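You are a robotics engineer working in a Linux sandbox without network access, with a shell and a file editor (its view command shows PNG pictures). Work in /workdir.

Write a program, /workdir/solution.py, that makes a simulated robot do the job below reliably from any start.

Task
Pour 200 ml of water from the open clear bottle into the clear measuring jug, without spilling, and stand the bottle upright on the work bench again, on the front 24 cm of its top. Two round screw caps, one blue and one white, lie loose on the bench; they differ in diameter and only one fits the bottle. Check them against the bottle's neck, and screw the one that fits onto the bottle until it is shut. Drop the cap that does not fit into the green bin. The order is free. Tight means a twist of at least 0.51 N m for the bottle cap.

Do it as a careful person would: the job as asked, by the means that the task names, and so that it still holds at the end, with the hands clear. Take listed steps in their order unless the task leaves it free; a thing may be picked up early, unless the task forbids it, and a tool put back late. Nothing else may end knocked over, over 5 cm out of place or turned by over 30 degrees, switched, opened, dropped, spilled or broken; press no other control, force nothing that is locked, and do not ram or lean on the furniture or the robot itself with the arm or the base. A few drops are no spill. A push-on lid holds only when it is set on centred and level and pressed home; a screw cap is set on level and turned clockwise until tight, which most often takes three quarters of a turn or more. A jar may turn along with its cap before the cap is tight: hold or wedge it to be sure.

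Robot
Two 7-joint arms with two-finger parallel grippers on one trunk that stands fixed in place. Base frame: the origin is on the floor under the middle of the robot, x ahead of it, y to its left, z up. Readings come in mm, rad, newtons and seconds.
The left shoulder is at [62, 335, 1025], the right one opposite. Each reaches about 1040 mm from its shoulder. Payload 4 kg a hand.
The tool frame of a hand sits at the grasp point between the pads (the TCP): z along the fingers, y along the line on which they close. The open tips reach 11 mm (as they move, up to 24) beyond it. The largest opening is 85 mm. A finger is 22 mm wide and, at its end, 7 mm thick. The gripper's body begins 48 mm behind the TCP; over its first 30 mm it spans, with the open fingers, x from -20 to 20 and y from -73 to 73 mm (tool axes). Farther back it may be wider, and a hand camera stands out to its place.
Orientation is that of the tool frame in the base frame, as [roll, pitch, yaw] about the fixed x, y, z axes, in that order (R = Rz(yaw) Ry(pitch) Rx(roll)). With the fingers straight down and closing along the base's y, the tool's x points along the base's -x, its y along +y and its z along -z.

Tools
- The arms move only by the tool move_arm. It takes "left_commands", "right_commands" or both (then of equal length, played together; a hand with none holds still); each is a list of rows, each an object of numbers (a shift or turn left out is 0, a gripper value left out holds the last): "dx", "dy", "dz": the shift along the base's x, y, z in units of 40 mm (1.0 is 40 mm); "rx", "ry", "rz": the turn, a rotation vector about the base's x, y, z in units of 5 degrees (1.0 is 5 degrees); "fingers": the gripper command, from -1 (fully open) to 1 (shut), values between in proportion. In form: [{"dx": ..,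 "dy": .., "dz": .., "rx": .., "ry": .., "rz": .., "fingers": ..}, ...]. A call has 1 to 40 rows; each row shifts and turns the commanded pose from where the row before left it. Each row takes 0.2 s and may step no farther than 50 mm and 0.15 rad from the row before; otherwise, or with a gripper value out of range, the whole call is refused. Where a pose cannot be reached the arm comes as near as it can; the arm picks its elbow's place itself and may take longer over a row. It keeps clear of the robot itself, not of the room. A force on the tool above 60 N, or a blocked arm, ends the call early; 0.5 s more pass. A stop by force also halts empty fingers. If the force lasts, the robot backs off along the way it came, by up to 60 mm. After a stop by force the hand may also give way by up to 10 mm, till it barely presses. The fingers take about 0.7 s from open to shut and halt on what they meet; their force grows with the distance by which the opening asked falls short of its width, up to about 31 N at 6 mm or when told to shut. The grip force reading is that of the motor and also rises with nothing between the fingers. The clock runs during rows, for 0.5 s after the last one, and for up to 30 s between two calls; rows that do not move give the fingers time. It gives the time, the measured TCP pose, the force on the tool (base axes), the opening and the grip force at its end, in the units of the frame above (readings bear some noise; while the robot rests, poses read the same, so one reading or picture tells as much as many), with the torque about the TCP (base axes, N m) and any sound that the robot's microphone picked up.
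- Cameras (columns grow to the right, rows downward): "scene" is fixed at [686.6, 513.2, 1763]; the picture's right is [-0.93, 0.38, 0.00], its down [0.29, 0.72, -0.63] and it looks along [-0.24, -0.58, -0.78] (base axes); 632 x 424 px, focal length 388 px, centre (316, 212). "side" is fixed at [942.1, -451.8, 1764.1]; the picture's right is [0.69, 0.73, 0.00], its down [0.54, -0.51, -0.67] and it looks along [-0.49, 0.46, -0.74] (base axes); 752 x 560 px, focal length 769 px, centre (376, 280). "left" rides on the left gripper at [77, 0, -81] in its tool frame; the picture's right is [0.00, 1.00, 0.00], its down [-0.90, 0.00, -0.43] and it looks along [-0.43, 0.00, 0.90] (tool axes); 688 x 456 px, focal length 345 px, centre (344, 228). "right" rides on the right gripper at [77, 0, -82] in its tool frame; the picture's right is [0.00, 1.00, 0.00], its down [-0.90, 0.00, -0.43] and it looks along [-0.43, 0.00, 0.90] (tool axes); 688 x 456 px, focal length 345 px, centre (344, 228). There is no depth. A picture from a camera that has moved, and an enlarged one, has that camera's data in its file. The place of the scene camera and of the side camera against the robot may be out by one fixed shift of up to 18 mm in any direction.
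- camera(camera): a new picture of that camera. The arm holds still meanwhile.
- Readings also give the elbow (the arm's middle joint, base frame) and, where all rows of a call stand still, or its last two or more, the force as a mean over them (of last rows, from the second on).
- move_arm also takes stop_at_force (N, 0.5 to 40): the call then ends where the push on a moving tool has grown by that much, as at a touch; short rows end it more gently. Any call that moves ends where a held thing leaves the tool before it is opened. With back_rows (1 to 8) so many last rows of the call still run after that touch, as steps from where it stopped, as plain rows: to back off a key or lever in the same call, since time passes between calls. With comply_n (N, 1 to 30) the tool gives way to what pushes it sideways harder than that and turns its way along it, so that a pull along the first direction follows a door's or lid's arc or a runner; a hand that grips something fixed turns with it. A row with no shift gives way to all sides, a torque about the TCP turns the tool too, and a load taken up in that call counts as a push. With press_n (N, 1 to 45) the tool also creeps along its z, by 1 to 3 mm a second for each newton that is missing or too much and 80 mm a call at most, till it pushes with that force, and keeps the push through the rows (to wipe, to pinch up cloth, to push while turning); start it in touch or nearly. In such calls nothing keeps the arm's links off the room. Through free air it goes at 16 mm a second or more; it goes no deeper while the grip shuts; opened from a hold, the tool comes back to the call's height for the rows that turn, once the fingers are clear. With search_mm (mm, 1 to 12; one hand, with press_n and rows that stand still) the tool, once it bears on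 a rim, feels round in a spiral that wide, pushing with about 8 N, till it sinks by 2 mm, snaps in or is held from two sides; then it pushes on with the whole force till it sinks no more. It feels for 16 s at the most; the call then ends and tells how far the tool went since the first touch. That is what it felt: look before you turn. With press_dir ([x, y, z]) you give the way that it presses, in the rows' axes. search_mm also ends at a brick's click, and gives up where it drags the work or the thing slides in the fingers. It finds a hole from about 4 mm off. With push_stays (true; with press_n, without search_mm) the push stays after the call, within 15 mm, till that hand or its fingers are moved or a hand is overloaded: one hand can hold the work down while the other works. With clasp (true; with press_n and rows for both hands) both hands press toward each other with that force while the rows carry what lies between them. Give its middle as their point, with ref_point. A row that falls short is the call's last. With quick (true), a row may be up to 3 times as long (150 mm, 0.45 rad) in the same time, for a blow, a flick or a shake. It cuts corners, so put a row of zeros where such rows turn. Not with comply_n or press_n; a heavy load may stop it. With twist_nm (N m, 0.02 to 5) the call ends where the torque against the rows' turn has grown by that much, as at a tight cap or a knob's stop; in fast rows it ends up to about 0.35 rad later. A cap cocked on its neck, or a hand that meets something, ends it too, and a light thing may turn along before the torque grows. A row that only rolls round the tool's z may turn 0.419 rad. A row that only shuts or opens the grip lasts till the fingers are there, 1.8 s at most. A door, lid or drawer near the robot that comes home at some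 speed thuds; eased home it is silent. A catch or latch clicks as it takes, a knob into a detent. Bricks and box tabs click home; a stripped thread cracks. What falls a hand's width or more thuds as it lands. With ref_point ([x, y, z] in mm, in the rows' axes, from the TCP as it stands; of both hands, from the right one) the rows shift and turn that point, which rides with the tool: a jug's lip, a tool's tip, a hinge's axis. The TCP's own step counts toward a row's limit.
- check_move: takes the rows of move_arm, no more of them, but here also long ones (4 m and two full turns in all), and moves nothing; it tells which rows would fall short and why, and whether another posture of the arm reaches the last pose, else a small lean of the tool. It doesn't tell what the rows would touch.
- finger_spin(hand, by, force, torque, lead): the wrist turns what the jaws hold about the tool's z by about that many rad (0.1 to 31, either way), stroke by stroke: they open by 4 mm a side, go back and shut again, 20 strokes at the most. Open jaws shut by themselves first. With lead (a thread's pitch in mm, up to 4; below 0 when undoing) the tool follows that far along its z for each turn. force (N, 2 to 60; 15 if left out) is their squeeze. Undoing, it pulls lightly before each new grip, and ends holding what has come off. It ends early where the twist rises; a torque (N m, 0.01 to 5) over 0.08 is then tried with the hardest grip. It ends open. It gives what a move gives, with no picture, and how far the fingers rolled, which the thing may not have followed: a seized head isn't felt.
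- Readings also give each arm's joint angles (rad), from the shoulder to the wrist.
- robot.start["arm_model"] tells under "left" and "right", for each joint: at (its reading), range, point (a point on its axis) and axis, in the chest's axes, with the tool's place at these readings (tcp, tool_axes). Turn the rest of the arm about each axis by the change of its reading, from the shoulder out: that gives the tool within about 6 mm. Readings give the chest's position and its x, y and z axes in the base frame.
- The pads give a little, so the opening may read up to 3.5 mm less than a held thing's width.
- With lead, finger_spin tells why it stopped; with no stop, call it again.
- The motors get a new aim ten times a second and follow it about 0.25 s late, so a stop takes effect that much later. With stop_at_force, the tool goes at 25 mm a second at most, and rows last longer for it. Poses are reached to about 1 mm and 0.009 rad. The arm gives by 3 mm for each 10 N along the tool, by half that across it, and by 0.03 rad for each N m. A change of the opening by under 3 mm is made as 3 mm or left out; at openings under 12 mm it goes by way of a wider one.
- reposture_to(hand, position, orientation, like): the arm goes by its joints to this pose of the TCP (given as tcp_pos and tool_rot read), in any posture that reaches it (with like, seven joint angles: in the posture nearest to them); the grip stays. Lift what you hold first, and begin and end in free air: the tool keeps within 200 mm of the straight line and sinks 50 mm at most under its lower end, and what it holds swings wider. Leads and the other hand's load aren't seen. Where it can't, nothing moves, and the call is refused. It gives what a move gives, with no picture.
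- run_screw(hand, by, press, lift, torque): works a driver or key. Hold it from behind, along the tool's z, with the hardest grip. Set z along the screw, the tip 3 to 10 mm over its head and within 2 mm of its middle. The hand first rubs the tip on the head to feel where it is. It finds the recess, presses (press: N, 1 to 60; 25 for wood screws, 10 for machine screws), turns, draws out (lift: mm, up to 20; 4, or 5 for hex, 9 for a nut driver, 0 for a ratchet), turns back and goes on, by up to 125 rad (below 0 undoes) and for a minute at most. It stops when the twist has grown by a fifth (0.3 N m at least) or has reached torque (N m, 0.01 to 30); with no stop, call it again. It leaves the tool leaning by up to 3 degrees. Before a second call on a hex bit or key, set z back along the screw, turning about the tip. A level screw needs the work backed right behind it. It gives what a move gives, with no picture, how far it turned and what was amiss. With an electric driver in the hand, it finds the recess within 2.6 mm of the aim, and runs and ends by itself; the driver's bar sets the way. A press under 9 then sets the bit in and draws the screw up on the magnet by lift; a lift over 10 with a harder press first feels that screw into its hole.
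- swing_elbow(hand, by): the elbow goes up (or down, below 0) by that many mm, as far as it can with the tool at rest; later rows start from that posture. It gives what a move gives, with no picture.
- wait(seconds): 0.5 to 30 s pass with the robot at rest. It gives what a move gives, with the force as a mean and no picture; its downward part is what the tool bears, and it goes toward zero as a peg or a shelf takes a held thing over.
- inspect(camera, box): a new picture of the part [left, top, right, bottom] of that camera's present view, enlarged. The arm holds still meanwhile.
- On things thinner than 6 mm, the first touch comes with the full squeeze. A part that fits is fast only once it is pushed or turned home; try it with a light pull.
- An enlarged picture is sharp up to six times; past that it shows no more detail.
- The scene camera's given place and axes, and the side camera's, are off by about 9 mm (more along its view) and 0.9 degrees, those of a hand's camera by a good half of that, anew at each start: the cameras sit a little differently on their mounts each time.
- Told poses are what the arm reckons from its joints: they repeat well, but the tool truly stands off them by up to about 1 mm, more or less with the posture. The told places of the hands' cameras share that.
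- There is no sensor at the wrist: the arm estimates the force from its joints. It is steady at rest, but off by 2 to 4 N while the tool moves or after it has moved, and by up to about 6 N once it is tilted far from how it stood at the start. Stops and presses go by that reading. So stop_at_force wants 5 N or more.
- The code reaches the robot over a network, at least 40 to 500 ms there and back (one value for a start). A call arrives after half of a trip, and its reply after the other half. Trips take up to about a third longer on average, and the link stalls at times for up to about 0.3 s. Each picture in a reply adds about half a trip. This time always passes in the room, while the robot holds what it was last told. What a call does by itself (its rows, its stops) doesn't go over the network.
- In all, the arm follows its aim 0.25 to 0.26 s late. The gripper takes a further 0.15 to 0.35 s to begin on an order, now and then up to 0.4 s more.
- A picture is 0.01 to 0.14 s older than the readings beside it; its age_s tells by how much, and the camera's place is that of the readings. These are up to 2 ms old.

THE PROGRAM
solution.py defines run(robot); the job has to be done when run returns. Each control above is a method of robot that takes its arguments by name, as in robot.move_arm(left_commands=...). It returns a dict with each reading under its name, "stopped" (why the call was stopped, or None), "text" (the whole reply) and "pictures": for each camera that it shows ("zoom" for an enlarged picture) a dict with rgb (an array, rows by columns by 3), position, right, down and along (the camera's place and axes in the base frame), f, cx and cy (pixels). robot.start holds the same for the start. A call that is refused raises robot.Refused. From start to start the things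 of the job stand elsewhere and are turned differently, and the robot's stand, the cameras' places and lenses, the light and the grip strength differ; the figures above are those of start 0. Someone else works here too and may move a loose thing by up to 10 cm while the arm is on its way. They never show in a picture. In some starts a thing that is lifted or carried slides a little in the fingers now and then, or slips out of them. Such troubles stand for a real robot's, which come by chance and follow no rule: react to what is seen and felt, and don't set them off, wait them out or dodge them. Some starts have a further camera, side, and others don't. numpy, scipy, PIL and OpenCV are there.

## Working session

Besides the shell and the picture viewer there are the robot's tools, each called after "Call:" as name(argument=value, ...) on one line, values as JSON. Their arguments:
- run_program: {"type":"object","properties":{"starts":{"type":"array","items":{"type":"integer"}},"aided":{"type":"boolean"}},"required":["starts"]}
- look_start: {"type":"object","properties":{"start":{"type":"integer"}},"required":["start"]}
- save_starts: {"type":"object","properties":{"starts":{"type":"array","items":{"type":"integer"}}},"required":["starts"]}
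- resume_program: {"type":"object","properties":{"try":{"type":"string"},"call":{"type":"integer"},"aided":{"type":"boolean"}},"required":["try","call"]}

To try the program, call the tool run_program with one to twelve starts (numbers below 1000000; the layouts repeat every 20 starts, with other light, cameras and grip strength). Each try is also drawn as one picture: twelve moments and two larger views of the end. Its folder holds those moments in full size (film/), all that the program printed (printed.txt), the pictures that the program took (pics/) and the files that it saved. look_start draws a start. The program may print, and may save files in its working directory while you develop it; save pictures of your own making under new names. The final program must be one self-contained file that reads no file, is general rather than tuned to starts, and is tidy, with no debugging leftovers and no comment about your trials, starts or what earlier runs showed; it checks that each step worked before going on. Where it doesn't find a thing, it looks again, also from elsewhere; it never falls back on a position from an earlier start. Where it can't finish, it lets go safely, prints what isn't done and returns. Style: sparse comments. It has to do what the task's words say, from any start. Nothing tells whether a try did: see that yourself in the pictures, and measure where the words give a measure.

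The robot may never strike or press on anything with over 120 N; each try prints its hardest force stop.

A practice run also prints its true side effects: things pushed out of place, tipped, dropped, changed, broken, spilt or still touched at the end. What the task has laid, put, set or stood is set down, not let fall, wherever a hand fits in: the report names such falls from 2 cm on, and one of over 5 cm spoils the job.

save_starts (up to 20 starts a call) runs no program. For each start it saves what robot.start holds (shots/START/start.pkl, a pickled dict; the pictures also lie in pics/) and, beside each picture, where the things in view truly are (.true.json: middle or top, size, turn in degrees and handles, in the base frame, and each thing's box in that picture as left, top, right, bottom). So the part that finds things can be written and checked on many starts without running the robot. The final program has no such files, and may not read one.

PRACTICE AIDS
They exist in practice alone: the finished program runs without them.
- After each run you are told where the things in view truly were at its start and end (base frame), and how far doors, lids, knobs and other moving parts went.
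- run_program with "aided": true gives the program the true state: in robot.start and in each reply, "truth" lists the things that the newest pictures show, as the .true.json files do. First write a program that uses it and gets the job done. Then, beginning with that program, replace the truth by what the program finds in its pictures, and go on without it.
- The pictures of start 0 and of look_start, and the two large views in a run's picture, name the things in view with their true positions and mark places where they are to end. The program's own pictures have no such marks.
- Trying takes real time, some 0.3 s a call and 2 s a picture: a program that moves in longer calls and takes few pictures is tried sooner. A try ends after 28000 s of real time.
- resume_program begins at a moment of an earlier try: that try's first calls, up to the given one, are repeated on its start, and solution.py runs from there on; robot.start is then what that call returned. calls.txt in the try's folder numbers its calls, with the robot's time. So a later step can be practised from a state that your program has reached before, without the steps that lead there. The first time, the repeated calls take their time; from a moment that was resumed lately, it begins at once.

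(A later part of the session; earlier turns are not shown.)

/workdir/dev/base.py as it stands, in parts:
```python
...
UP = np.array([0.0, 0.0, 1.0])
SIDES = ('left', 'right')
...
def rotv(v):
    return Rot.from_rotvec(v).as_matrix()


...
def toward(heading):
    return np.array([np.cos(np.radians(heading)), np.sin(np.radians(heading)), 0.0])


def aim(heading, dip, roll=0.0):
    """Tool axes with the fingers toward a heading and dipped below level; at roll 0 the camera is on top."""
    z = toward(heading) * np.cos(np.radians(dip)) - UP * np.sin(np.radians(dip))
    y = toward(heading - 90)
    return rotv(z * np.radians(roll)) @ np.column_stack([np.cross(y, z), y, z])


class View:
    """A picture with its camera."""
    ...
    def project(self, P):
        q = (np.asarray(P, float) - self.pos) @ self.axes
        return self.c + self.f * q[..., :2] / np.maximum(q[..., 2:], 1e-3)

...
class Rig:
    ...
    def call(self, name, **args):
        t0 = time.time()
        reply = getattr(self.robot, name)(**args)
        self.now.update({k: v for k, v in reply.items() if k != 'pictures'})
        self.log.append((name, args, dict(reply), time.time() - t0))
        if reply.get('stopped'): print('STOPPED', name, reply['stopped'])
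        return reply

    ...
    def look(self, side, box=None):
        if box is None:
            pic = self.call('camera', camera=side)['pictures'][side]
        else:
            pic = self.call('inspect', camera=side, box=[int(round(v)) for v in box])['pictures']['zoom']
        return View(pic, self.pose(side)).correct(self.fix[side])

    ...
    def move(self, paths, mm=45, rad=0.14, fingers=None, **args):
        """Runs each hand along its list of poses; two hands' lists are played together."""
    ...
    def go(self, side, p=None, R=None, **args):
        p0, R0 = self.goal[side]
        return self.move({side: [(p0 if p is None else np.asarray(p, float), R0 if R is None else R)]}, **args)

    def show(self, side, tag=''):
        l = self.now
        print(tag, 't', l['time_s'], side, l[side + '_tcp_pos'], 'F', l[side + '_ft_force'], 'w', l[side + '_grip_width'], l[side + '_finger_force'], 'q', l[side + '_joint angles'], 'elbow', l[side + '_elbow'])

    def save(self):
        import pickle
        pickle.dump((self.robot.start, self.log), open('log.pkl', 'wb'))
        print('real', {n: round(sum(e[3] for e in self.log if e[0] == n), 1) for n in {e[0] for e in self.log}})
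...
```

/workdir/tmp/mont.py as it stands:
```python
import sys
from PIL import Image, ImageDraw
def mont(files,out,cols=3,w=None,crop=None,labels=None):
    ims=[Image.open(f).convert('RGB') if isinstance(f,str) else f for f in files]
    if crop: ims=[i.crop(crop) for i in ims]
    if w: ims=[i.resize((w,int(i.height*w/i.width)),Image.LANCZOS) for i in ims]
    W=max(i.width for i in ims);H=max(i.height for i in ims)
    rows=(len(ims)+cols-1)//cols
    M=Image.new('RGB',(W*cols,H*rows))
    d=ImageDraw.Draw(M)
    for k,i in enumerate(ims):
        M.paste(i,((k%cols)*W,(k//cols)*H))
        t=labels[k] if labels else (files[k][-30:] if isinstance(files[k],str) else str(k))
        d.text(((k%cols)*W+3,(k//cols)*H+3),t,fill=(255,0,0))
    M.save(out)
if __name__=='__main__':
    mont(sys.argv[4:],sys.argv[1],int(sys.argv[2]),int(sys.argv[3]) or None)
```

View /workdir/tmp/m1.png

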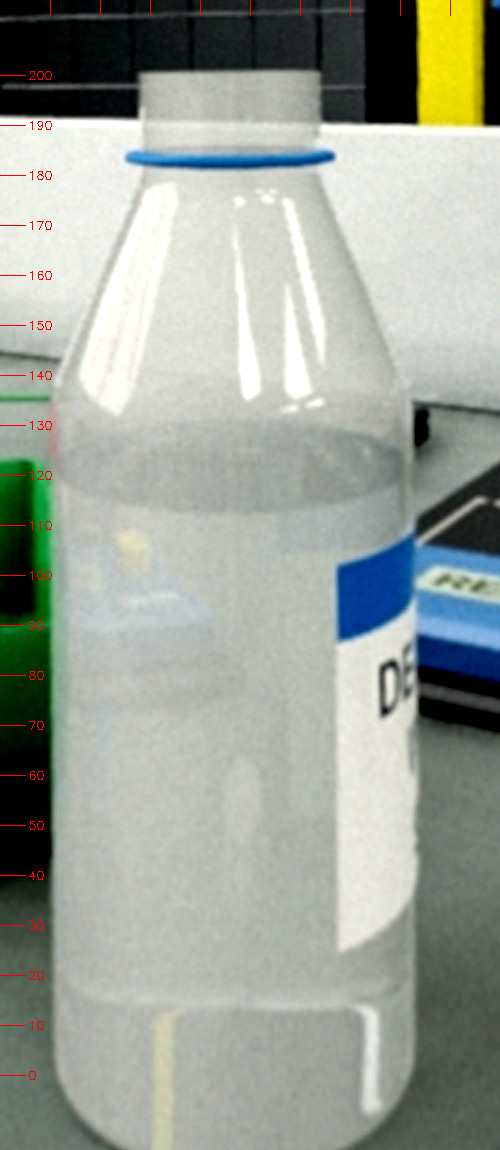

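```bash
cd /workdir; cat > dev/e3.py <<'E'
SURVEY = {
    'right': [((430, -220, 1200), (0, 85, 180)), ((540, -220, 1200), (15, 75, -90)),
              ((620, -200, 1200), (10, 76, 0)), ((510, -330, 1170), (20, 80, 90))],
    'left': [((440, 100, 1200), (-15, 85, 180)), ((540, 150, 1200), (-15, 75, 90)),
             ((620, 110, 1200), (-10, 76, 0)), ((510, 200, 1170), (-20, 80, -90))]}
BENCH = 880.0
def box_points(lo, hi, n=3):
    return np.stack(np.meshgrid(*[np.linspace(a, b, n) for a, b in zip(lo, hi)]), -1).reshape(-1, 3)
def tube_points(zs, rs, n=16):
    a = np.linspace(0, 2 * np.pi, n, endpoint=False)
    return np.concatenate([np.column_stack([r * np.cos(a), r * np.sin(a), np.full(n, z)]) for z, r in zip(zs, rs)])
HAND = np.concatenate([box_points((-11, -50, -20), (11, 50, 20)), box_points((-20, -73, -78), (20, 73, -35)),
                       tube_points(np.arange(-260, -70, 30), [48] * 7), box_points((55, -22, -110), (100, 22, -70)),
                       box_points((-70, -22, -140), (-40, 22, -90))])
zs = np.arange(0, 199, 9.0)
BOTTLE = tube_points(zs, np.interp(zs, [0, 133, 177, 198], [36, 36, 20, 19]))
def around(view, P, pad=6):
    uv = view.project(P); lo, hi = uv.min(0) - pad, uv.max(0) + pad
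    return np.r_[np.maximum(lo, 0), np.minimum(hi, [688, 456])]
def run(robot):
    rig = Rig(robot)
    tr = {t['name']: t for t in robot.start['truth']}
    def upd():
        tr.update({t['name']: t for t in rig.now.get('truth', [])})
        return np.r_[tr['water bottle']['centre'][:2], BENCH], np.r_[tr['measuring jug']['centre'][:2], BENCH]
    def tag(t): rig.log.append(('tag', {'tag': t}, dict(rig.now), 0))
    def grip(s, f): rig.call('move_arm', **{s + '_commands': [{'fingers': f}]})
    def side_view(t, h, dist, z, dip=43):
        R = aim(h, dip, 180); eye = t + z * UP - dist * toward(h)
        return eye - R @ rig.mount['right'][0], R
    try:
        for k in range(4):
            rig.move({s: [(np.array(SURVEY[s][k][0], float), aim(*SURVEY[s][k][1]))] for s in SIDES})
            for s in SIDES: tag('survey'); rig.look(s)
        b, j = upd()
        rig.go('right', *side_view(b, 60, 290, 200, 55)); rig.show('right')
        tag('bottle_r'); v = rig.look('right'); rig.look('right', around(v, b + BOTTLE))
        p, R = side_view(j, 50, 265, 95)
        rig.move({'right': [(p + 130 * UP, R), (p, R)]}); rig.show('right')
        tag('jug_r'); vj = rig.look('right')
        R = aim(-62, 10); G = 100
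        pre = b + G * UP - 150 * R[:, 2]
        rig.call('reposture_to', hand='left', position=(pre + 170 * UP).tolist(), orientation=Rot.from_matrix(R).as_euler('xyz').tolist(), like=[0.1, 0.3, 0.1, 2.0, 1.4, -1.2, -0.7])
        rig.goal['left'] = rig.pose('left'); rig.show('left')
        rig.go('left', pre, R); rig.show('left')
        tag('bottle_l'); v = rig.look('left'); b, j = upd(); rig.look('left', around(v, b + BOTTLE))
        rig.go('left', b + G * UP - 70 * R[:, 2], R, mm=25)
        tag('bottle_near'); rig.look('left'); b, j = upd()
        rig.go('left', b + G * UP, R, mm=20); grip('left', 1); rig.show('left')
        tag('held'); rig.look('left')
        H = -30; u = toward(H - 90); R1 = aim(H, 10); lip = (198 - G) * UP + 18 * u
        pts = np.concatenate([BOTTLE - G * UP, HAND @ R1.T]) - lip
        def pose(t):
            T = rotv(toward(H) * np.radians(t)); P = pts @ T.T - 27 * u
            r = np.hypot(P[:, 0], P[:, 1])
            floor = np.where(r < 108, 145 + 12, 105)
            return j - 27 * u + max((floor - P[:, 2]).max(), 170) * UP - T @ lip, T @ R1
        print('lip heights', [(t, round((pose(t)[0] + rotv(toward(H) * np.radians(t)) @ lip)[2] - 1025)) for t in (0, 30, 50, 66, 74, 80, 86, 90)])
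        rig.go('left', b + (G + 170) * UP, R, mm=25)
        rig.move({'left': [pose(t) for t in (0, 15, 30, 45, 56)]}, mm=25, rad=0.08); rig.move({'left': [pose(t) for t in (62, 68)]}, mm=20, rad=0.04); rig.show('left')
        tag('jug_r2'); vj = rig.look('right'); _, j2 = upd(); print('jug', j, j2)
        box = around(vj, j + tube_points([0, 55], [52, 55]))
        tag('jug0'); rig.look('right', box)
        t = 68.0; got = 0
        while t < 88 and got < 150:
            t += 1.5
            rig.go('left', *pose(t), rad=0.014); tag(f'tilt {t}')
            fs = [rig.call('wait', seconds=0.7)['left_mean force'][2] for _ in range(4 if t > 71 else 2)]
            got += 102 * (fs[-1] - fs[0]) * 1.2
            print(t, rig.now['time_s'], fs, round(got))
            if t > 71: rig.look('right', box)
        tag('pouring'); rig.look('right'); rig.look('left')
        rig.move({'left': [pose(t - 6), pose(t - 14)]}, rad=0.05); rig.move({'left': [pose(t) for t in (56, 45, 30, 15, 0)]}, mm=25, rad=0.08)
        tag('jug1'); rig.look('right', box)
        rig.go('left', b + (G + 170) * UP, R, mm=30); rig.go('left', b + (G + 12) * UP, R, mm=30); rig.go('left', b + (G - 3) * UP, R, stop_at_force=6); rig.show('left')
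        grip('left', -1); rig.go('left', pre, R, mm=25)
        tag('bottle_l_after'); v = rig.look('left'); rig.look('left', around(v, b + BOTTLE))
        tag('jug2'); rig.look('right', box); rig.look('right')
        rig.go('right', *side_view(j, 50, 265, 50, 30)); rig.show('right')
        tag('jug_low'); v = rig.look('right'); rig.look('right', around(v, j + tube_points([0, 55], [52, 55])))
        rig.go('left', pre + 200 * toward(100) + 100 * UP, R)
        rig.go('right', rig.goal['right'][0] + 170 * UP)
        rig.go('right', *side_view(b, 60, 290, 200, 55))
        tag('bottle_r_after'); v = rig.look('right'); rig.look('right', around(v, b + BOTTLE))
    finally:
        rig.save()
E
cat dev/base.py dev/e3.py > solution.py
```

```text
(no output)
```

Call:
run_program(starts=[0,1,2,4,5,8], aided=true)

```text
start 0: the program ran to its end; ended at 141 s after 119 calls; force stops 0; side effects: none; picture: runs/005_start0/film.png
truly, at the start (base frame, mm): water bottle middle [589.0, -1.0, 979.0], turned 41.0 degrees; measuring jug middle [587.0, -279.0, 952.0], turned -86.0 degrees; bench front edge top [500.0, -100.0, 880.0], turned 180.0 degrees; canister cap middle [480.0, -80.0, 888.0], turned 180.0 degrees; passed bin middle [657.0, 162.0, 910.0], turned 44.0 degrees; bottle cap middle [480.0, 120.0, 888.0], turned 180.0 degrees
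truly, at the end (base frame, mm): water bottle middle [590.0, 0.0, 979.0], turned 42.0 degrees; measuring jug middle [587.0, -279.0, 952.0], turned -86.0 degrees; bench front edge top [500.0, -100.0, 880.0], turned 180.0 degrees; canister cap middle [480.0, -80.0, 888.0], turned 180.0 degrees; passed bin middle [657.0, 162.0, 910.0], turned 44.0 degrees; green start button middle [695.0, -210.0, 961.0], slid to -0.0 (shut 0.0, open 4.0); bottle cap middle [480.0, 120.0, 888.0], turned 180.0 degrees; tester power switch middle [697.0, -390.0, 966.0], turned to 0.0 degrees (shut 0.0, open 90.0); rework bin middle [730.0, 335.0, 910.0], turned 180.0 degrees; yellow read button middle [795.0, 72.0, 914.0], slid to -0.0 (shut 0.0, open 4.0); circuit board middle [730.0, 560.0, 889.0], turned -98.0 degrees
truly, parts that move: green start button slides from 0 (shut) to 4 (open) mm: -0 at the start, -0 to -0 on the way, -0 at the end; tester power switch turns from 0 (shut) to 90 (open) degrees: 0 at the start, 0 to 0 on the way, 0 at the end; yellow read button slides from 0 (shut) to 4 (open) mm: -0 at the start, -0 to -0 on the way, -0 at the end; tester lid turns from 0 (shut) to 100 (open) degrees: 100 at the start, 100 to 100 on the way, 100 at the end; test probes slides from 0 (shut) to 3 (open) mm: -0 at the start, -0 to -0 on the way, -0 at the end
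 t 14.7 right [499.5, -156.8, 1058.1] F [-0.2, 0.9, 0.3] w 85.2 0.0 q [0.719, 0.18, 0.792, 1.862, -0.82, 1.007, -1.642] elbow [124.9, -282.9, 1438.1]
 t 17.6 right [488.8, -395.8, 976.2] F [2.6, 2.0, 0.1] w 85.2 0.1 q [-0.045, 0.494, 0.918, 2.037, -1.206, 1.424, -0.703] elbow [264.1, -347.0, 1392.9]
 t 27.2 left [519.6, 129.4, 1175.6] F [0.6, 1.0, 1.7] w 85.2 0.0 q [-0.075, 0.206, 0.168, 2.086, 1.513, -1.29, -0.871] elbow [147.1, 342.0, 1436.0]
 t 28.8 left [519.5, 129.6, 1006.2] F [0.7, 0.1, 1.2] w 85.2 0.1 q [-0.105, 0.632, 0.152, 2.272, 1.339, -1.426, -0.262] elbow [306.9, 361.2, 1364.1]
 t 34.0 left [588.7, -1.5, 981.0] F [0.8, 0.4, 1.6] w 69.1 30.6 q [0.176, 0.754, 0.026, 2.056, 0.998, -1.22, -0.291] elbow [343.9, 284.9, 1331.9]
lip heights [(0, 210), (30, 185), (50, 126), (66, 100), (74, 90), (80, 79), (86, 72), (90, 67)]
 t 43.7 left [648.1, -171.2, 1102.7] F [1.3, 0.3, -2.4] w 69.1 30.6 q [1.571, 1.016, 1.206, 1.684, -0.283, -0.398, 0.515] elbow [68.9, -31.1, 1242.0]
jug [ 587. -279.  880.] [ 587. -279.  880.]
69.5 47.9 [-3.01, -2.99] 2
71.0 51.7 [-3.55, -3.54] 4
72.5 58.1 [-3.62, -3.61, -3.63, -3.63] 2
74.0 64.7 [-2.7, -2.68, -2.67, -2.66] 7
75.5 71.2 [-2.87, -2.87, -2.87, -2.86] 9
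77.0 77.8 [-3.0, -2.95, -2.88, -2.86] 26
78.5 84.4 [-3.22, -3.15, -3.13, -3.11] 39
80.0 91.0 [-3.99, -3.91, -3.87, -3.84] 58
81.5 97.5 [-3.28, -3.19, -3.11, -3.06] 84
83.0 104.1 [-2.6, -2.5, -2.44, -2.4] 109
84.5 110.6 [-2.61, -2.56, -2.47, -2.4] 135
86.0 117.2 [-1.69, -1.58, -1.53, -1.48] 160
STOPPED move_arm stopped in row 1 (left hand): the force on the tool changed by as much as was asked; the commanded pose now lies on the row's line, as far along as the tool got
OFF left [ 0.2 -1.  -3.9] [0. 0. 0.]
 t 130.3 left [588.8, -0.0, 980.9] F [0.9, 1.8, 1.5] w 69.1 30.6 q [0.035, 0.766, -0.168, 2.049, 1.016, -1.114, -0.218] elbow [351.1, 325.0, 1328.9]
 t 135.4 right [486.5, -398.1, 956.3] F [0.2, 1.2, 0.1] w 85.2 0.1 q [-0.272, 0.658, 0.791, 2.103, -1.344, 1.613, -0.414] elbow [309.1, -407.0, 1355.0]
real {'camera': 37.2, 'move_arm': 284.3, 'inspect': 67.2, 'reposture_to': 8.8, 'wait': 818.0, 'tag': 0}

start 1: the program ran to its end; ended at 158 s after 131 calls; force stops 0; side effects: none; picture: runs/005_start1/film.png
truly, at the start (base frame, mm): water bottle middle [642.0, -76.0, 979.0], turned 180.0 degrees; measuring jug middle [614.0, -323.0, 952.0], turned 165.0 degrees; bench front edge top [550.0, -150.0, 880.0], turned 180.0 degrees; canister cap middle [530.0, -130.0, 888.0], turned 180.0 degrees; passed bin middle [780.0, 150.0, 910.0], turned 180.0 degrees; bottle cap middle [530.0, 70.0, 888.0], turned 180.0 degrees
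truly, at the end (base frame, mm): water bottle middle [643.0, -76.0, 979.0], turned 180.0 degrees; measuring jug middle [614.0, -323.0, 952.0], turned 165.0 degrees; bench front edge top [550.0, -150.0, 880.0], turned 180.0 degrees; canister cap middle [530.0, -130.0, 888.0], turned 180.0 degrees; passed bin middle [780.0, 150.0, 910.0], turned 180.0 degrees; green start button middle [745.0, -260.0, 961.0], slid to -0.0 (shut 0.0, open 4.0); bottle cap middle [530.0, 70.0, 888.0], turned 180.0 degrees; tester power switch middle [747.0, -440.0, 966.0], turned to 0.0 degrees (shut 0.0, open 90.0); rework bin middle [780.0, 285.0, 910.0], turned 180.0 degrees; yellow read button middle [845.0, 22.0, 914.0], slid to -0.0 (shut 0.0, open 4.0); circuit board middle [780.0, 510.0, 889.0], turned -98.0 degrees
truly, parts that move: green start button slides from 0 (shut) to 4 (open) mm: -0 at the start, -0 to -0 on the way, -0 at the end; tester power switch turns from 0 (shut) to 90 (open) degrees: 0 at the start, 0 to 0 on the way, 0 at the end; yellow read button slides from 0 (shut) to 4 (open) mm: -0 at the start, -0 to -0 on the way, -0 at the end; tester lid turns from 0 (shut) to 100 (open) degrees: 100 at the start, 100 to 100 on the way, 100 at the end; test probes slides from 0 (shut) to 3 (open) mm: -0 at the start, -0 to -0 on the way, -0 at the end
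 t 14.6 right [552.7, -231.3, 1057.9] F [0.4, -1.5, 1.5] w 85.2 0.0 q [0.506, 0.344, 0.874, 1.705, -0.93, 1.234, -1.435] elbow [191.9, -265.9, 1418.9]
 t 17.5 right [516.1, -440.0, 975.9] F [0.1, -1.3, 1.4] w 85.2 0.0 q [-0.143, 0.588, 0.887, 1.874, -1.215, 1.506, -0.742] elbow [294.0, -372.0, 1372.1]
 t 26.2 left [572.6, 54.4, 1176.3] F [1.1, 2.1, 4.5] w 85.2 0.2 q [0.079, 0.297, 0.079, 1.948, 1.379, -1.091, -0.901] elbow [183.9, 326.1, 1427.0]
 t 27.7 left [572.8, 54.5, 1005.6] F [0.7, -0.5, 2.3] w 85.2 0.1 q [0.07, 0.67, 0.075, 2.124, 1.14, -1.279, -0.342] elbow [321.0, 316.9, 1353.9]
 t 33.1 left [641.8, -75.9, 980.1] F [0.6, 0.7, 0.0] w 71.2 36.7 q [0.295, 0.826, -0.007, 1.815, 0.922, -1.058, -0.398] elbow [358.1, 244.9, 1310.1]
lip heights [(0, 210), (30, 185), (50, 126), (66, 100), (74, 90), (80, 79), (86, 72), (90, 67)]
 t 42.7 left [675.7, -214.1, 1102.6] F [0.2, -1.4, -2.5] w 71.2 37.0 q [1.534, 1.15, 1.311, 1.491, -0.103, -0.258, 0.202] elbow [83.8, -56.0, 1190.9]
jug [ 614. -323.  880.] [ 614. -323.  880.]
69.5 47.0 [-2.97, -2.96] 1
71.0 50.9 [-2.24, -2.23] 2
72.5 57.4 [-3.15, -3.16, -3.15, -3.16] 1
74.0 64.1 [-3.09, -3.1, -3.09, -3.1] 0
75.5 70.9 [-3.22, -3.24, -3.23, -3.23] -1
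77.0 77.6 [-3.2, -3.18, -3.18, -3.17] 2
78.5 84.3 [-3.43, -3.43, -3.42, -3.41] 5
80.0 91.1 [-3.31, -3.22, -3.17, -3.12] 28
81.5 97.8 [-3.35, -3.28, -3.22, -3.21] 45
83.0 104.6 [-3.08, -2.99, -2.92, -2.86] 72
84.5 111.3 [-2.08, -1.97, -1.9, -1.86] 99
86.0 118.2 [-2.05, -1.98, -1.93, -1.91] 116
87.5 125.0 [-2.34, -2.27, -2.2, -2.14] 141
89.0 131.8 [-1.65, -1.57, -1.53, -1.49] 160
 t 144.8 left [642.3, -75.7, 979.9] F [-0.3, 3.1, 4.0] w 71.2 35.2 q [0.298, 0.827, 0.0, 1.817, 0.916, -1.065, -0.393] elbow [358.1, 244.0, 1308.7]
 t 151.0 right [514.3, -441.4, 956.2] F [2.0, -0.7, 1.5] w 85.2 0.0 q [-0.339, 0.721, 0.761, 1.939, -1.356, 1.653, -0.499] elbow [323.1, -430.1, 1338.0]
real {'tag': 0, 'reposture_to': 7.3, 'move_arm': 288.2, 'camera': 37.4, 'wait': 881.2, 'inspect': 75.0}

start 2: the program ran to its end; ended at 156 s after 131 calls; force stops 0; side effects: none; picture: runs/005_start2/film.png
truly, at the start (base frame, mm): water bottle middle [585.0, 54.0, 979.0], turned 40.0 degrees; measuring jug middle [558.0, -213.0, 952.0], turned 11.0 degrees; bench front edge top [500.0, -100.0, 880.0], turned 180.0 degrees; canister cap middle [480.0, -80.0, 888.0], turned 180.0 degrees; passed bin middle [730.0, 200.0, 910.0], turned 180.0 degrees; bottle cap middle [480.0, 120.0, 888.0], turned 180.0 degrees; green start button middle [695.0, -210.0, 961.0], slid to -0.0 (shut 0.0, open 4.0)
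truly, at the end (base frame, mm): water bottle middle [585.0, 54.0, 979.0], turned 43.0 degrees; measuring jug middle [474.0, -162.0, 952.0], turned 11.0 degrees; bench front edge top [500.0, -100.0, 880.0], turned 180.0 degrees; canister cap middle [480.0, -80.0, 888.0], turned 180.0 degrees; passed bin middle [730.0, 200.0, 910.0], turned 180.0 degrees; green start button middle [695.0, -210.0, 961.0], slid to -0.0 (shut 0.0, open 4.0); bottle cap middle [480.0, 120.0, 888.0], turned 180.0 degrees; rework bin middle [730.0, 335.0, 910.0], turned 180.0 degrees; tester power switch middle [697.0, -390.0, 966.0], turned to 0.0 degrees (shut 0.0, open 90.0); yellow read button middle [795.0, 72.0, 914.0], slid to -0.0 (shut 0.0, open 4.0); circuit board middle [730.0, 560.0, 889.0], turned -98.0 degrees
truly, parts that move: green start button slides from 0 (shut) to 4 (open) mm: -0 at the start, -0 to -0 on the way, -0 at the end; tester power switch turns from 0 (shut) to 90 (open) degrees: 0 at the start, 0 to 0 on the way, 0 at the end; yellow read button slides from 0 (shut) to 4 (open) mm: -0 at the start, -0 to -0 on the way, -0 at the end; tester lid turns from 0 (shut) to 100 (open) degrees: 100 at the start, 100 to 100 on the way, 100 at the end; test probes slides from 0 (shut) to 3 (open) mm: -0 at the start, -0 to -0 on the way, -0 at the end
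 t 15.4 right [494.2, -102.2, 1057.6] F [0.0, -2.4, 1.5] w 85.2 0.1 q [0.813, 0.175, 0.714, 1.857, -0.784, 0.901, -1.803] elbow [118.0, -279.0, 1438.1]
 t 18.3 right [459.2, -330.2, 975.8] F [0.6, -3.0, 3.6] w 85.2 0.0 q [0.176, 0.372, 1.004, 2.225, -1.222, 1.292, -0.703] elbow [217.0, -310.9, 1415.1]
 t 28.4 left [515.9, 185.0, 1176.1] F [-0.2, 3.1, 1.2] w 85.2 0.0 q [-0.183, 0.229, 0.237, 2.051, 1.616, -1.431, -0.881] elbow [154.0, 352.9, 1433.9]
 t 29.9 left [515.4, 183.8, 1005.8] F [-1.5, 2.7, 0.5] w 85.2 0.1 q [-0.243, 0.646, 0.185, 2.232, 1.496, -1.487, -0.278] elbow [304.9, 396.2, 1360.1]
 t 35.6 left [584.8, 53.7, 979.7] F [-1.7, 2.8, 0.1] w 69.6 31.1 q [0.059, 0.752, 0.065, 2.082, 1.133, -1.3, -0.302] elbow [347.0, 318.0, 1332.2]
lip heights [(0, 210), (30, 185), (50, 126), (66, 100), (74, 90), (80, 79), (86, 72), (90, 67)]
 t 46.4 left [535.3, -54.1, 1102.2] F [0.2, 1.9, -2.5] w 69.6 30.7 q [1.609, 0.585, 0.887, 2.224, -0.504, -0.848, 1.033] elbow [59.0, 92.9, 1373.1]
jug [ 474. -162.  880.] [ 474. -162.  880.]
69.5 50.4 [-1.35, -1.34] 1
71.0 54.0 [-1.43, -1.41] 4
72.5 60.4 [-1.92, -1.92, -1.92, -1.94] 1
74.0 67.0 [-2.35, -2.36, -2.33, -2.33] 4
75.5 73.4 [-1.01, -0.99, -1.0, -1.0] 5
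77.0 79.8 [-3.58, -3.6, -3.61, -3.62] 0
78.5 86.2 [-2.32, -2.32, -2.34, -2.34] -2
80.0 92.6 [-2.08, -2.1, -2.1, -2.08] -2
81.5 99.0 [-2.33, -2.32, -2.3, -2.29] 2
83.0 105.4 [-1.81, -1.92, -1.88, -1.84] -1
84.5 111.8 [-1.97, -1.86, -1.77, -1.73] 28
86.0 118.5 [-0.87, -0.75, -0.7, -0.64] 56
87.5 124.9 [-1.2, -1.39, -1.32, -1.28] 47
89.0 131.2 [-1.62, -1.52, -1.46, -1.42] 71
STOPPED move_arm stopped in row 1 (left hand): the force on the tool changed by as much as was asked; the commanded pose now lies on the row's line, as far along as the tool got
OFF left [ 1.3 -0.5 -5.2] [0. 0. 0.]
 t 144.4 left [583.7, 54.5, 982.2] F [-0.2, 3.4, 1.0] w 68.9 28.3 q [0.089, 0.744, 0.106, 2.087, 1.131, -1.321, -0.318] elbow [345.0, 310.1, 1334.2]
OFF right [-17.4    8.69  -4.46] [ 0.04 -0.02 -0.  ]
 t 149.5 right [390.3, -290.9, 960.6] F [2.2, -2.6, 2.5] w 85.2 0.1 q [-0.209, 0.367, 0.737, 2.532, -1.288, 1.323, -0.274] elbow [210.1, -369.0, 1415.9]
real {'reposture_to': 10.1, 'inspect': 66.6, 'camera': 36.3, 'tag': 0, 'wait': 702.1, 'move_arm': 253.7}

start 4: the program ran to its end; ended at 147 s after 125 calls; force stops 0; side effects: none; picture: runs/005_start4/film.png
truly, at the start (base frame, mm): water bottle middle [569.0, -88.0, 979.0], turned -80.0 degrees; measuring jug middle [581.0, -302.0, 952.0], turned -74.0 degrees; bench front edge top [500.0, -100.0, 880.0], turned 180.0 degrees; canister cap middle [480.0, -80.0, 888.0], turned 180.0 degrees; passed bin middle [693.0, 186.0, 910.0], turned 176.0 degrees; bottle cap middle [480.0, 120.0, 888.0], turned 180.0 degrees; green start button middle [695.0, -210.0, 961.0], slid to -0.0 (shut 0.0, open 4.0)
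truly, at the end (base frame, mm): water bottle middle [569.0, -88.0, 979.0], turned -80.0 degrees; measuring jug middle [581.0, -302.0, 952.0], turned -74.0 degrees; bench front edge top [500.0, -100.0, 880.0], turned 180.0 degrees; canister cap middle [480.0, -80.0, 888.0], turned 180.0 degrees; passed bin middle [693.0, 186.0, 910.0], turned 176.0 degrees; green start button middle [695.0, -210.0, 961.0], slid to -0.0 (shut 0.0, open 4.0); bottle cap middle [480.0, 120.0, 888.0], turned 180.0 degrees; tester power switch middle [697.0, -390.0, 966.0], turned to 0.0 degrees (shut 0.0, open 90.0); rework bin middle [730.0, 335.0, 910.0], turned 180.0 degrees; yellow read button middle [795.0, 72.0, 914.0], slid to -0.0 (shut 0.0, open 4.0)
truly, parts that move: green start button slides from 0 (shut) to 4 (open) mm: -0 at the start, -0 to -0 on the way, -0 at the end; tester power switch turns from 0 (shut) to 90 (open) degrees: 0 at the start, 0 to 0 on the way, 0 at the end; yellow read button slides from 0 (shut) to 4 (open) mm: -0 at the start, -0 to -0 on the way, -0 at the end; tester lid turns from 0 (shut) to 100 (open) degrees: 100 at the start, 100 to 100 on the way, 100 at the end; test probes slides from 0 (shut) to 3 (open) mm: -0 at the start, -0 to -0 on the way, -0 at the end
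 t 14.8 right [479.7, -243.8, 1059.0] F [0.0, -0.8, -2.4] w 85.2 0.0 q [0.51, 0.134, 0.813, 1.899, -0.782, 1.122, -1.464] elbow [116.9, -307.1, 1441.0]
 t 17.6 right [483.5, -419.0, 976.4] F [0.1, -1.2, -1.8] w 85.2 0.2 q [-0.106, 0.518, 0.92, 1.993, -1.176, 1.471, -0.689] elbow [270.9, -359.9, 1387.9]
 t 26.2 left [499.8, 42.1, 1175.7] F [1.6, 0.3, 2.3] w 85.2 0.0 q [0.113, 0.15, 0.059, 2.155, 1.318, -1.058, -0.819] elbow [124.0, 328.0, 1440.9]
 t 27.6 left [499.7, 43.2, 1006.0] F [1.2, 0.1, 0.2] w 85.2 0.2 q [0.106, 0.616, 0.068, 2.354, 1.061, -1.347, -0.173] elbow [303.0, 308.9, 1368.0]
 t 33.1 left [568.4, -87.5, 980.2] F [1.4, 0.3, 1.4] w 69.6 31.9 q [0.358, 0.761, -0.033, 2.04, 0.773, -1.131, -0.223] elbow [333.9, 232.9, 1329.9]
lip heights [(0, 210), (30, 185), (50, 126), (66, 100), (74, 90), (80, 79), (86, 72), (90, 67)]
 t 42.5 left [642.9, -193.5, 1103.0] F [0.5, -1.8, -2.3] w 69.6 32.5 q [1.614, 1.103, 1.314, 1.628, -0.15, -0.311, 0.279] elbow [52.8, -48.0, 1209.0]
jug [ 581. -302.  880.] [ 581. -302.  880.]
69.5 46.6 [-2.56, -2.56] 0
71.0 50.3 [-2.21, -2.21] 0
72.5 56.8 [-2.97, -2.96, -2.95, -2.93] 5
74.0 63.4 [-2.56, -2.56, -2.57, -2.58] 2
75.5 70.0 [-3.45, -3.43, -3.43, -3.44] 4
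77.0 76.6 [-4.06, -4.02, -4.0, -3.98] 13
78.5 83.3 [-2.62, -2.54, -2.51, -2.48] 31
80.0 89.9 [-1.88, -1.78, -1.72, -1.68] 55
81.5 96.5 [-0.91, -0.84, -0.78, -0.74] 76
83.0 103.2 [-0.01, 0.07, 0.12, 0.16] 97
84.5 109.8 [-0.14, -0.04, 0.03, 0.09] 125
86.0 116.4 [-0.53, -0.47, -0.44, -0.39] 142
87.5 123.1 [-0.31, -0.23, -0.16, -0.12] 165
 t 135.6 left [568.1, -87.6, 980.4] F [1.7, 1.1, 3.0] w 69.6 31.6 q [0.232, 0.778, -0.211, 2.035, 0.771, -1.049, -0.127] elbow [348.1, 268.1, 1325.8]
 t 141.2 right [481.9, -421.0, 956.6] F [0.3, -2.7, -1.5] w 85.2 0.1 q [-0.326, 0.675, 0.792, 2.059, -1.314, 1.642, -0.419] elbow [309.9, -422.0, 1351.1]
real {'camera': 36.7, 'wait': 843.6, 'reposture_to': 7.4, 'move_arm': 284.5, 'tag': 0, 'inspect': 69.8}

start 5: the program ran to its end; ended at 144 s after 131 calls; force stops 0; side effects: none; picture: runs/005_start5/film.png
truly, at the start (base frame, mm): water bottle middle [600.0, -8.0, 979.0], turned -122.0 degrees; measuring jug middle [589.0, -228.0, 952.0], turned 88.0 degrees; bench front edge top [500.0, -50.0, 880.0], turned 180.0 degrees; canister cap middle [480.0, -30.0, 888.0], turned 180.0 degrees; passed bin middle [731.0, 215.0, 910.0], turned -150.0 degrees; bottle cap middle [480.0, 170.0, 888.0], turned 180.0 degrees; green start button middle [695.0, -160.0, 961.0], slid to -0.0 (shut 0.0, open 4.0)
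truly, at the end (base frame, mm): water bottle middle [601.0, -7.0, 979.0], turned -121.0 degrees; measuring jug middle [589.0, -228.0, 952.0], turned 88.0 degrees; bench front edge top [500.0, -50.0, 880.0], turned 180.0 degrees; canister cap middle [480.0, -30.0, 888.0], turned 180.0 degrees; passed bin middle [731.0, 215.0, 910.0], turned -150.0 degrees; green start button middle [695.0, -160.0, 961.0], slid to -0.0 (shut 0.0, open 4.0); bottle cap middle [480.0, 170.0, 888.0], turned 180.0 degrees; tester power switch middle [697.0, -340.0, 966.0], turned to 0.0 degrees (shut 0.0, open 90.0); rework bin middle [730.0, 385.0, 910.0], turned 180.0 degrees; yellow read button middle [795.0, 122.0, 914.0], slid to -0.0 (shut 0.0, open 4.0); circuit board middle [730.0, 610.0, 889.0], turned -98.0 degrees
truly, parts that move: green start button slides from 0 (shut) to 4 (open) mm: -0 at the start, -0 to -0 on the way, -0 at the end; tester power switch turns from 0 (shut) to 90 (open) degrees: 0 at the start, 0 to 0 on the way, 0 at the end; yellow read button slides from 0 (shut) to 4 (open) mm: -0 at the start, -0 to -0 on the way, -0 at the end; tester lid turns from 0 (shut) to 100 (open) degrees: 100 at the start, 100 to 100 on the way, 100 at the end; test probes slides from 0 (shut) to 3 (open) mm: -0 at the start, -0 to -0 on the way, -0 at the end
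 t 14.3 right [510.3, -164.2, 1059.5] F [0.2, -1.2, -0.2] w 85.2 0.1 q [0.693, 0.204, 0.799, 1.831, -0.831, 1.033, -1.62] elbow [134.1, -278.0, 1436.1]
 t 16.6 right [491.0, -345.0, 976.9] F [-0.2, -0.9, -1.1] w 85.2 0.1 q [0.103, 0.426, 0.918, 2.119, -1.241, 1.311, -0.759] elbow [237.9, -318.9, 1406.0]
 t 25.5 left [530.1, 122.5, 1175.7] F [-1.3, 1.6, 0.8] w 85.2 0.0 q [-0.051, 0.22, 0.162, 2.059, 1.497, -1.262, -0.883] elbow [151.8, 340.0, 1435.0]
 t 27.0 left [531.1, 122.0, 1006.7] F [-2.3, 2.5, 2.7] w 85.2 0.0 q [-0.086, 0.642, 0.14, 2.234, 1.321, -1.41, -0.284] elbow [311.0, 357.1, 1361.1]
 t 31.9 left [600.2, -8.6, 980.3] F [-3.2, 4.5, 0.5] w 71.3 32.8 q [0.18, 0.77, 0.019, 2.009, 1.004, -1.203, -0.314] elbow [348.9, 283.0, 1327.0]
lip heights [(0, 210), (30, 185), (50, 126), (66, 100), (74, 90), (80, 79), (86, 72), (90, 67)]
 t 41.3 left [650.6, -120.0, 1103.1] F [-1.6, 2.0, -0.4] w 71.3 32.8 q [1.553, 0.983, 1.253, 1.826, -0.07, -0.536, 0.335] elbow [76.2, -23.2, 1253.0]
jug [ 589. -228.  880.] [ 589. -228.  880.]
69.5 45.1 [-0.76, -0.75] 1
71.0 48.5 [-1.49, -1.5] 0
72.5 54.6 [-1.35, -1.35, -1.36, -1.35] 0
74.0 60.7 [-1.9, -1.89, -1.89, -1.88] 2
75.5 66.8 [-2.69, -2.67, -2.67, -2.68] 4
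77.0 72.8 [-1.79, -1.78, -1.78, -1.78] 5
78.5 78.9 [-1.7, -1.7, -1.7, -1.72] 2
80.0 84.9 [-1.18, -1.2, -1.22, -1.21] -1
81.5 91.0 [-1.61, -1.58, -1.57, -1.56] 5
83.0 97.1 [-1.45, -1.37, -1.31, -1.25] 29
84.5 103.1 [-1.07, -1.01, -0.98, -0.94] 45
86.0 109.2 [-1.35, -1.27, -1.19, -1.14] 71
87.5 115.3 [0.62, 0.71, 0.77, 0.82] 95
89.0 121.3 [0.25, 0.32, 0.37, 0.39] 113
STOPPED move_arm stopped in row 1 (left hand): the force on the tool changed by as much as was asked; the commanded pose now lies on the row's line, as far along as the tool got
 t 133.7 left [600.4, -7.5, 980.2] F [-1.2, 1.6, 3.7] w 71.3 32.4 q [0.213, 0.77, 0.066, 2.011, 0.998, -1.23, -0.332] elbow [347.9, 272.9, 1327.1]
 t 138.0 right [489.4, -347.6, 957.8] F [-0.2, -0.1, -1.1] w 85.2 0.1 q [-0.14, 0.602, 0.799, 2.204, -1.405, 1.531, -0.428] elbow [297.9, -371.0, 1369.0]
real {'inspect': 56.5, 'move_arm': 245.7, 'wait': 686.1, 'tag': 0, 'reposture_to': 8.0, 'camera': 33.8}

start 8: the program ran to its end; ended at 156 s after 131 calls; force stops 0; side effects: none; picture: runs/005_start8/film.png
truly, at the start (base frame, mm): water bottle middle [557.0, -32.0, 979.0], turned -93.0 degrees; measuring jug middle [580.0, -299.0, 952.0], turned 61.0 degrees; bench front edge top [500.0, -150.0, 880.0], turned 180.0 degrees; canister cap middle [480.0, -130.0, 888.0], turned 180.0 degrees; passed bin middle [691.0, 106.0, 910.0], turned 79.0 degrees; bottle cap middle [480.0, 70.0, 888.0], turned 180.0 degrees
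truly, at the end (base frame, mm): water bottle middle [557.0, -33.0, 979.0], turned -93.0 degrees; measuring jug middle [580.0, -299.0, 952.0], turned 61.0 degrees; bench front edge top [500.0, -150.0, 880.0], turned 180.0 degrees; canister cap middle [480.0, -130.0, 888.0], turned 180.0 degrees; passed bin middle [691.0, 106.0, 910.0], turned 79.0 degrees; green start button middle [695.0, -260.0, 961.0], slid to -0.0 (shut 0.0, open 4.0); bottle cap middle [480.0, 70.0, 888.0], turned 180.0 degrees; rework bin middle [730.0, 285.0, 910.0], turned 180.0 degrees; tester power switch middle [697.0, -440.0, 966.0], turned to 0.0 degrees (shut 0.0, open 90.0); yellow read button middle [795.0, 22.0, 914.0], slid to -0.0 (shut 0.0, open 4.0); circuit board middle [730.0, 510.0, 889.0], turned -98.0 degrees
truly, parts that move: green start button slides from 0 (shut) to 4 (open) mm: -0 at the start, -0 to -0 on the way, -0 at the end; tester power switch turns from 0 (shut) to 90 (open) degrees: 0 at the start, 0 to 0 on the way, 0 at the end; yellow read button slides from 0 (shut) to 4 (open) mm: -0 at the start, -0 to -0 on the way, -0 at the end; tester lid turns from 0 (shut) to 100 (open) degrees: 100 at the start, 100 to 100 on the way, 100 at the end; test probes slides from 0 (shut) to 3 (open) mm: -0 at the start, -0 to -0 on the way, -0 at the end
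 t 15.8 right [467.4, -187.1, 1058.5] F [-0.6, 1.8, 1.3] w 85.3 0.0 q [1.119, 0.157, 1.328, 1.951, -0.843, 1.094, -1.518] elbow [101.1, -270.0, 1439.0]
 t 18.7 right [481.9, -416.7, 976.4] F [0.7, 2.5, 1.6] w 85.3 0.1 q [0.003, 0.593, 1.117, 2.014, -1.23, 1.592, -0.628] elbow [300.1, -338.1, 1370.0]
 t 27.6 left [487.4, 98.7, 1175.6] F [-0.4, -2.2, -0.1] w 85.3 0.1 q [-0.028, 0.126, 0.117, 2.183, 1.461, -1.206, -0.848] elbow [113.0, 337.1, 1442.0]
 t 29.1 left [488.0, 98.0, 1006.6] F [-0.6, -2.3, 1.8] w 85.3 0.1 q [-0.033, 0.609, 0.134, 2.389, 1.243, -1.424, -0.166] elbow [301.0, 342.9, 1369.1]
 t 34.2 left [557.2, -32.3, 980.3] F [-2.3, -2.2, -1.7] w 71.3 40.1 q [0.255, 0.737, 0.002, 2.138, 0.88, -1.225, -0.209] elbow [335.0, 264.0, 1335.9]
lip heights [(0, 210), (30, 185), (50, 126), (66, 100), (74, 90), (80, 79), (86, 72), (90, 67)]
 t 43.9 left [641.5, -190.9, 1102.6] F [-1.2, -2.4, -1.5] w 71.3 40.0 q [1.587, 1.026, 1.199, 1.641, -0.368, -0.354, 0.586] elbow [63.8, -33.1, 1237.0]
jug [ 580. -299.  880.] [ 580. -299.  880.]
69.5 48.0 [-3.27, -3.27] 0
71.0 51.7 [-3.55, -3.56] -1
72.5 58.1 [-4.22, -4.18, -4.14, -4.11] 12
74.0 64.6 [-3.9, -3.9, -3.89, -3.9] 12
75.5 71.2 [-3.46, -3.44, -3.42, -3.43] 16
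77.0 77.8 [-3.44, -3.47, -3.5, -3.49] 10
78.5 84.5 [-3.31, -3.32, -3.34, -3.35] 5
80.0 91.0 [-3.06, -3.0, -2.97, -2.91] 23
81.5 97.5 [-4.33, -4.27, -4.22, -4.16] 44
83.0 104.1 [-3.69, -3.61, -3.57, -3.56] 60
84.5 110.6 [-3.35, -3.24, -3.17, -3.17] 82
86.0 117.2 [-2.27, -2.16, -2.07, -2.0] 115
87.5 123.8 [-1.42, -1.33, -1.28, -1.2] 142
89.0 130.3 [-1.48, -1.38, -1.34, -1.32] 162
 t 143.2 left [557.0, -32.2, 980.2] F [-0.5, -1.4, 2.9] w 71.3 39.8 q [0.204, 0.74, -0.066, 2.135, 0.883, -1.189, -0.18] elbow [339.1, 277.7, 1336.1]
 t 149.1 right [479.9, -418.1, 957.1] F [-2.7, 2.3, 2.1] w 85.3 0.1 q [-0.232, 0.733, 0.951, 2.07, -1.342, 1.754, -0.387] elbow [336.0, -403.1, 1334.0]
real {'inspect': 71.5, 'wait': 793.9, 'reposture_to': 8.5, 'camera': 35.9, 'move_arm': 275.1, 'tag': 0}
```

```bash
cd /workdir; cat > tmp/lg.py <<'E'
import pickle,sys,glob
sys.path.insert(0,'/workdir/tmp')
from mont import mont
from PIL import Image
exec(open('/workdir/dev/base.py').read())
def load(run):
    start,log=pickle.load(open(f'/workdir/runs/{run}/log.pkl','rb'))
    out={};cur=None;now=dict(start)
    for n,a,r,dt in log:
        now.update(r)
        if n=='tag': cur=a['tag']; out.setdefault(cur,[])
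        elif n in('camera','inspect'):
            s=a['camera']; tool=(np.array(now[s+'_tcp_pos']),Rot.from_euler('xyz',now[s+'_tool_rot']).as_matrix()) if s in SIDES else None
            v=View(list(r['pictures'].values())[0],tool); v.side=s; v.truth={t['name']:t for t in r.get('truth',[])}; v.now=dict(now)
            out.setdefault(cur,[]).append(v)
    return start,log,out
def im(v,flip=False):
    a=v.rgb if hasattr(v,'rgb') else v
    return Image.fromarray(np.ascontiguousarray(a[::-1,::-1] if flip else a))
E
python3 - <<'E'
exec(open('tmp/lg.py').read())
ims=[]
for r in ('005_start0','005_start5','005_start8'):
    s,l,o=load(r)
    ims+=[im(o['jug0'][0],1),im(o['tilt 83.0'][0],1),im(o['jug2'][0],1),im(o['jug_low'][1],1)]
mont(ims,'tmp/m1.png',4,500)
E
```

```text
(no output)
```

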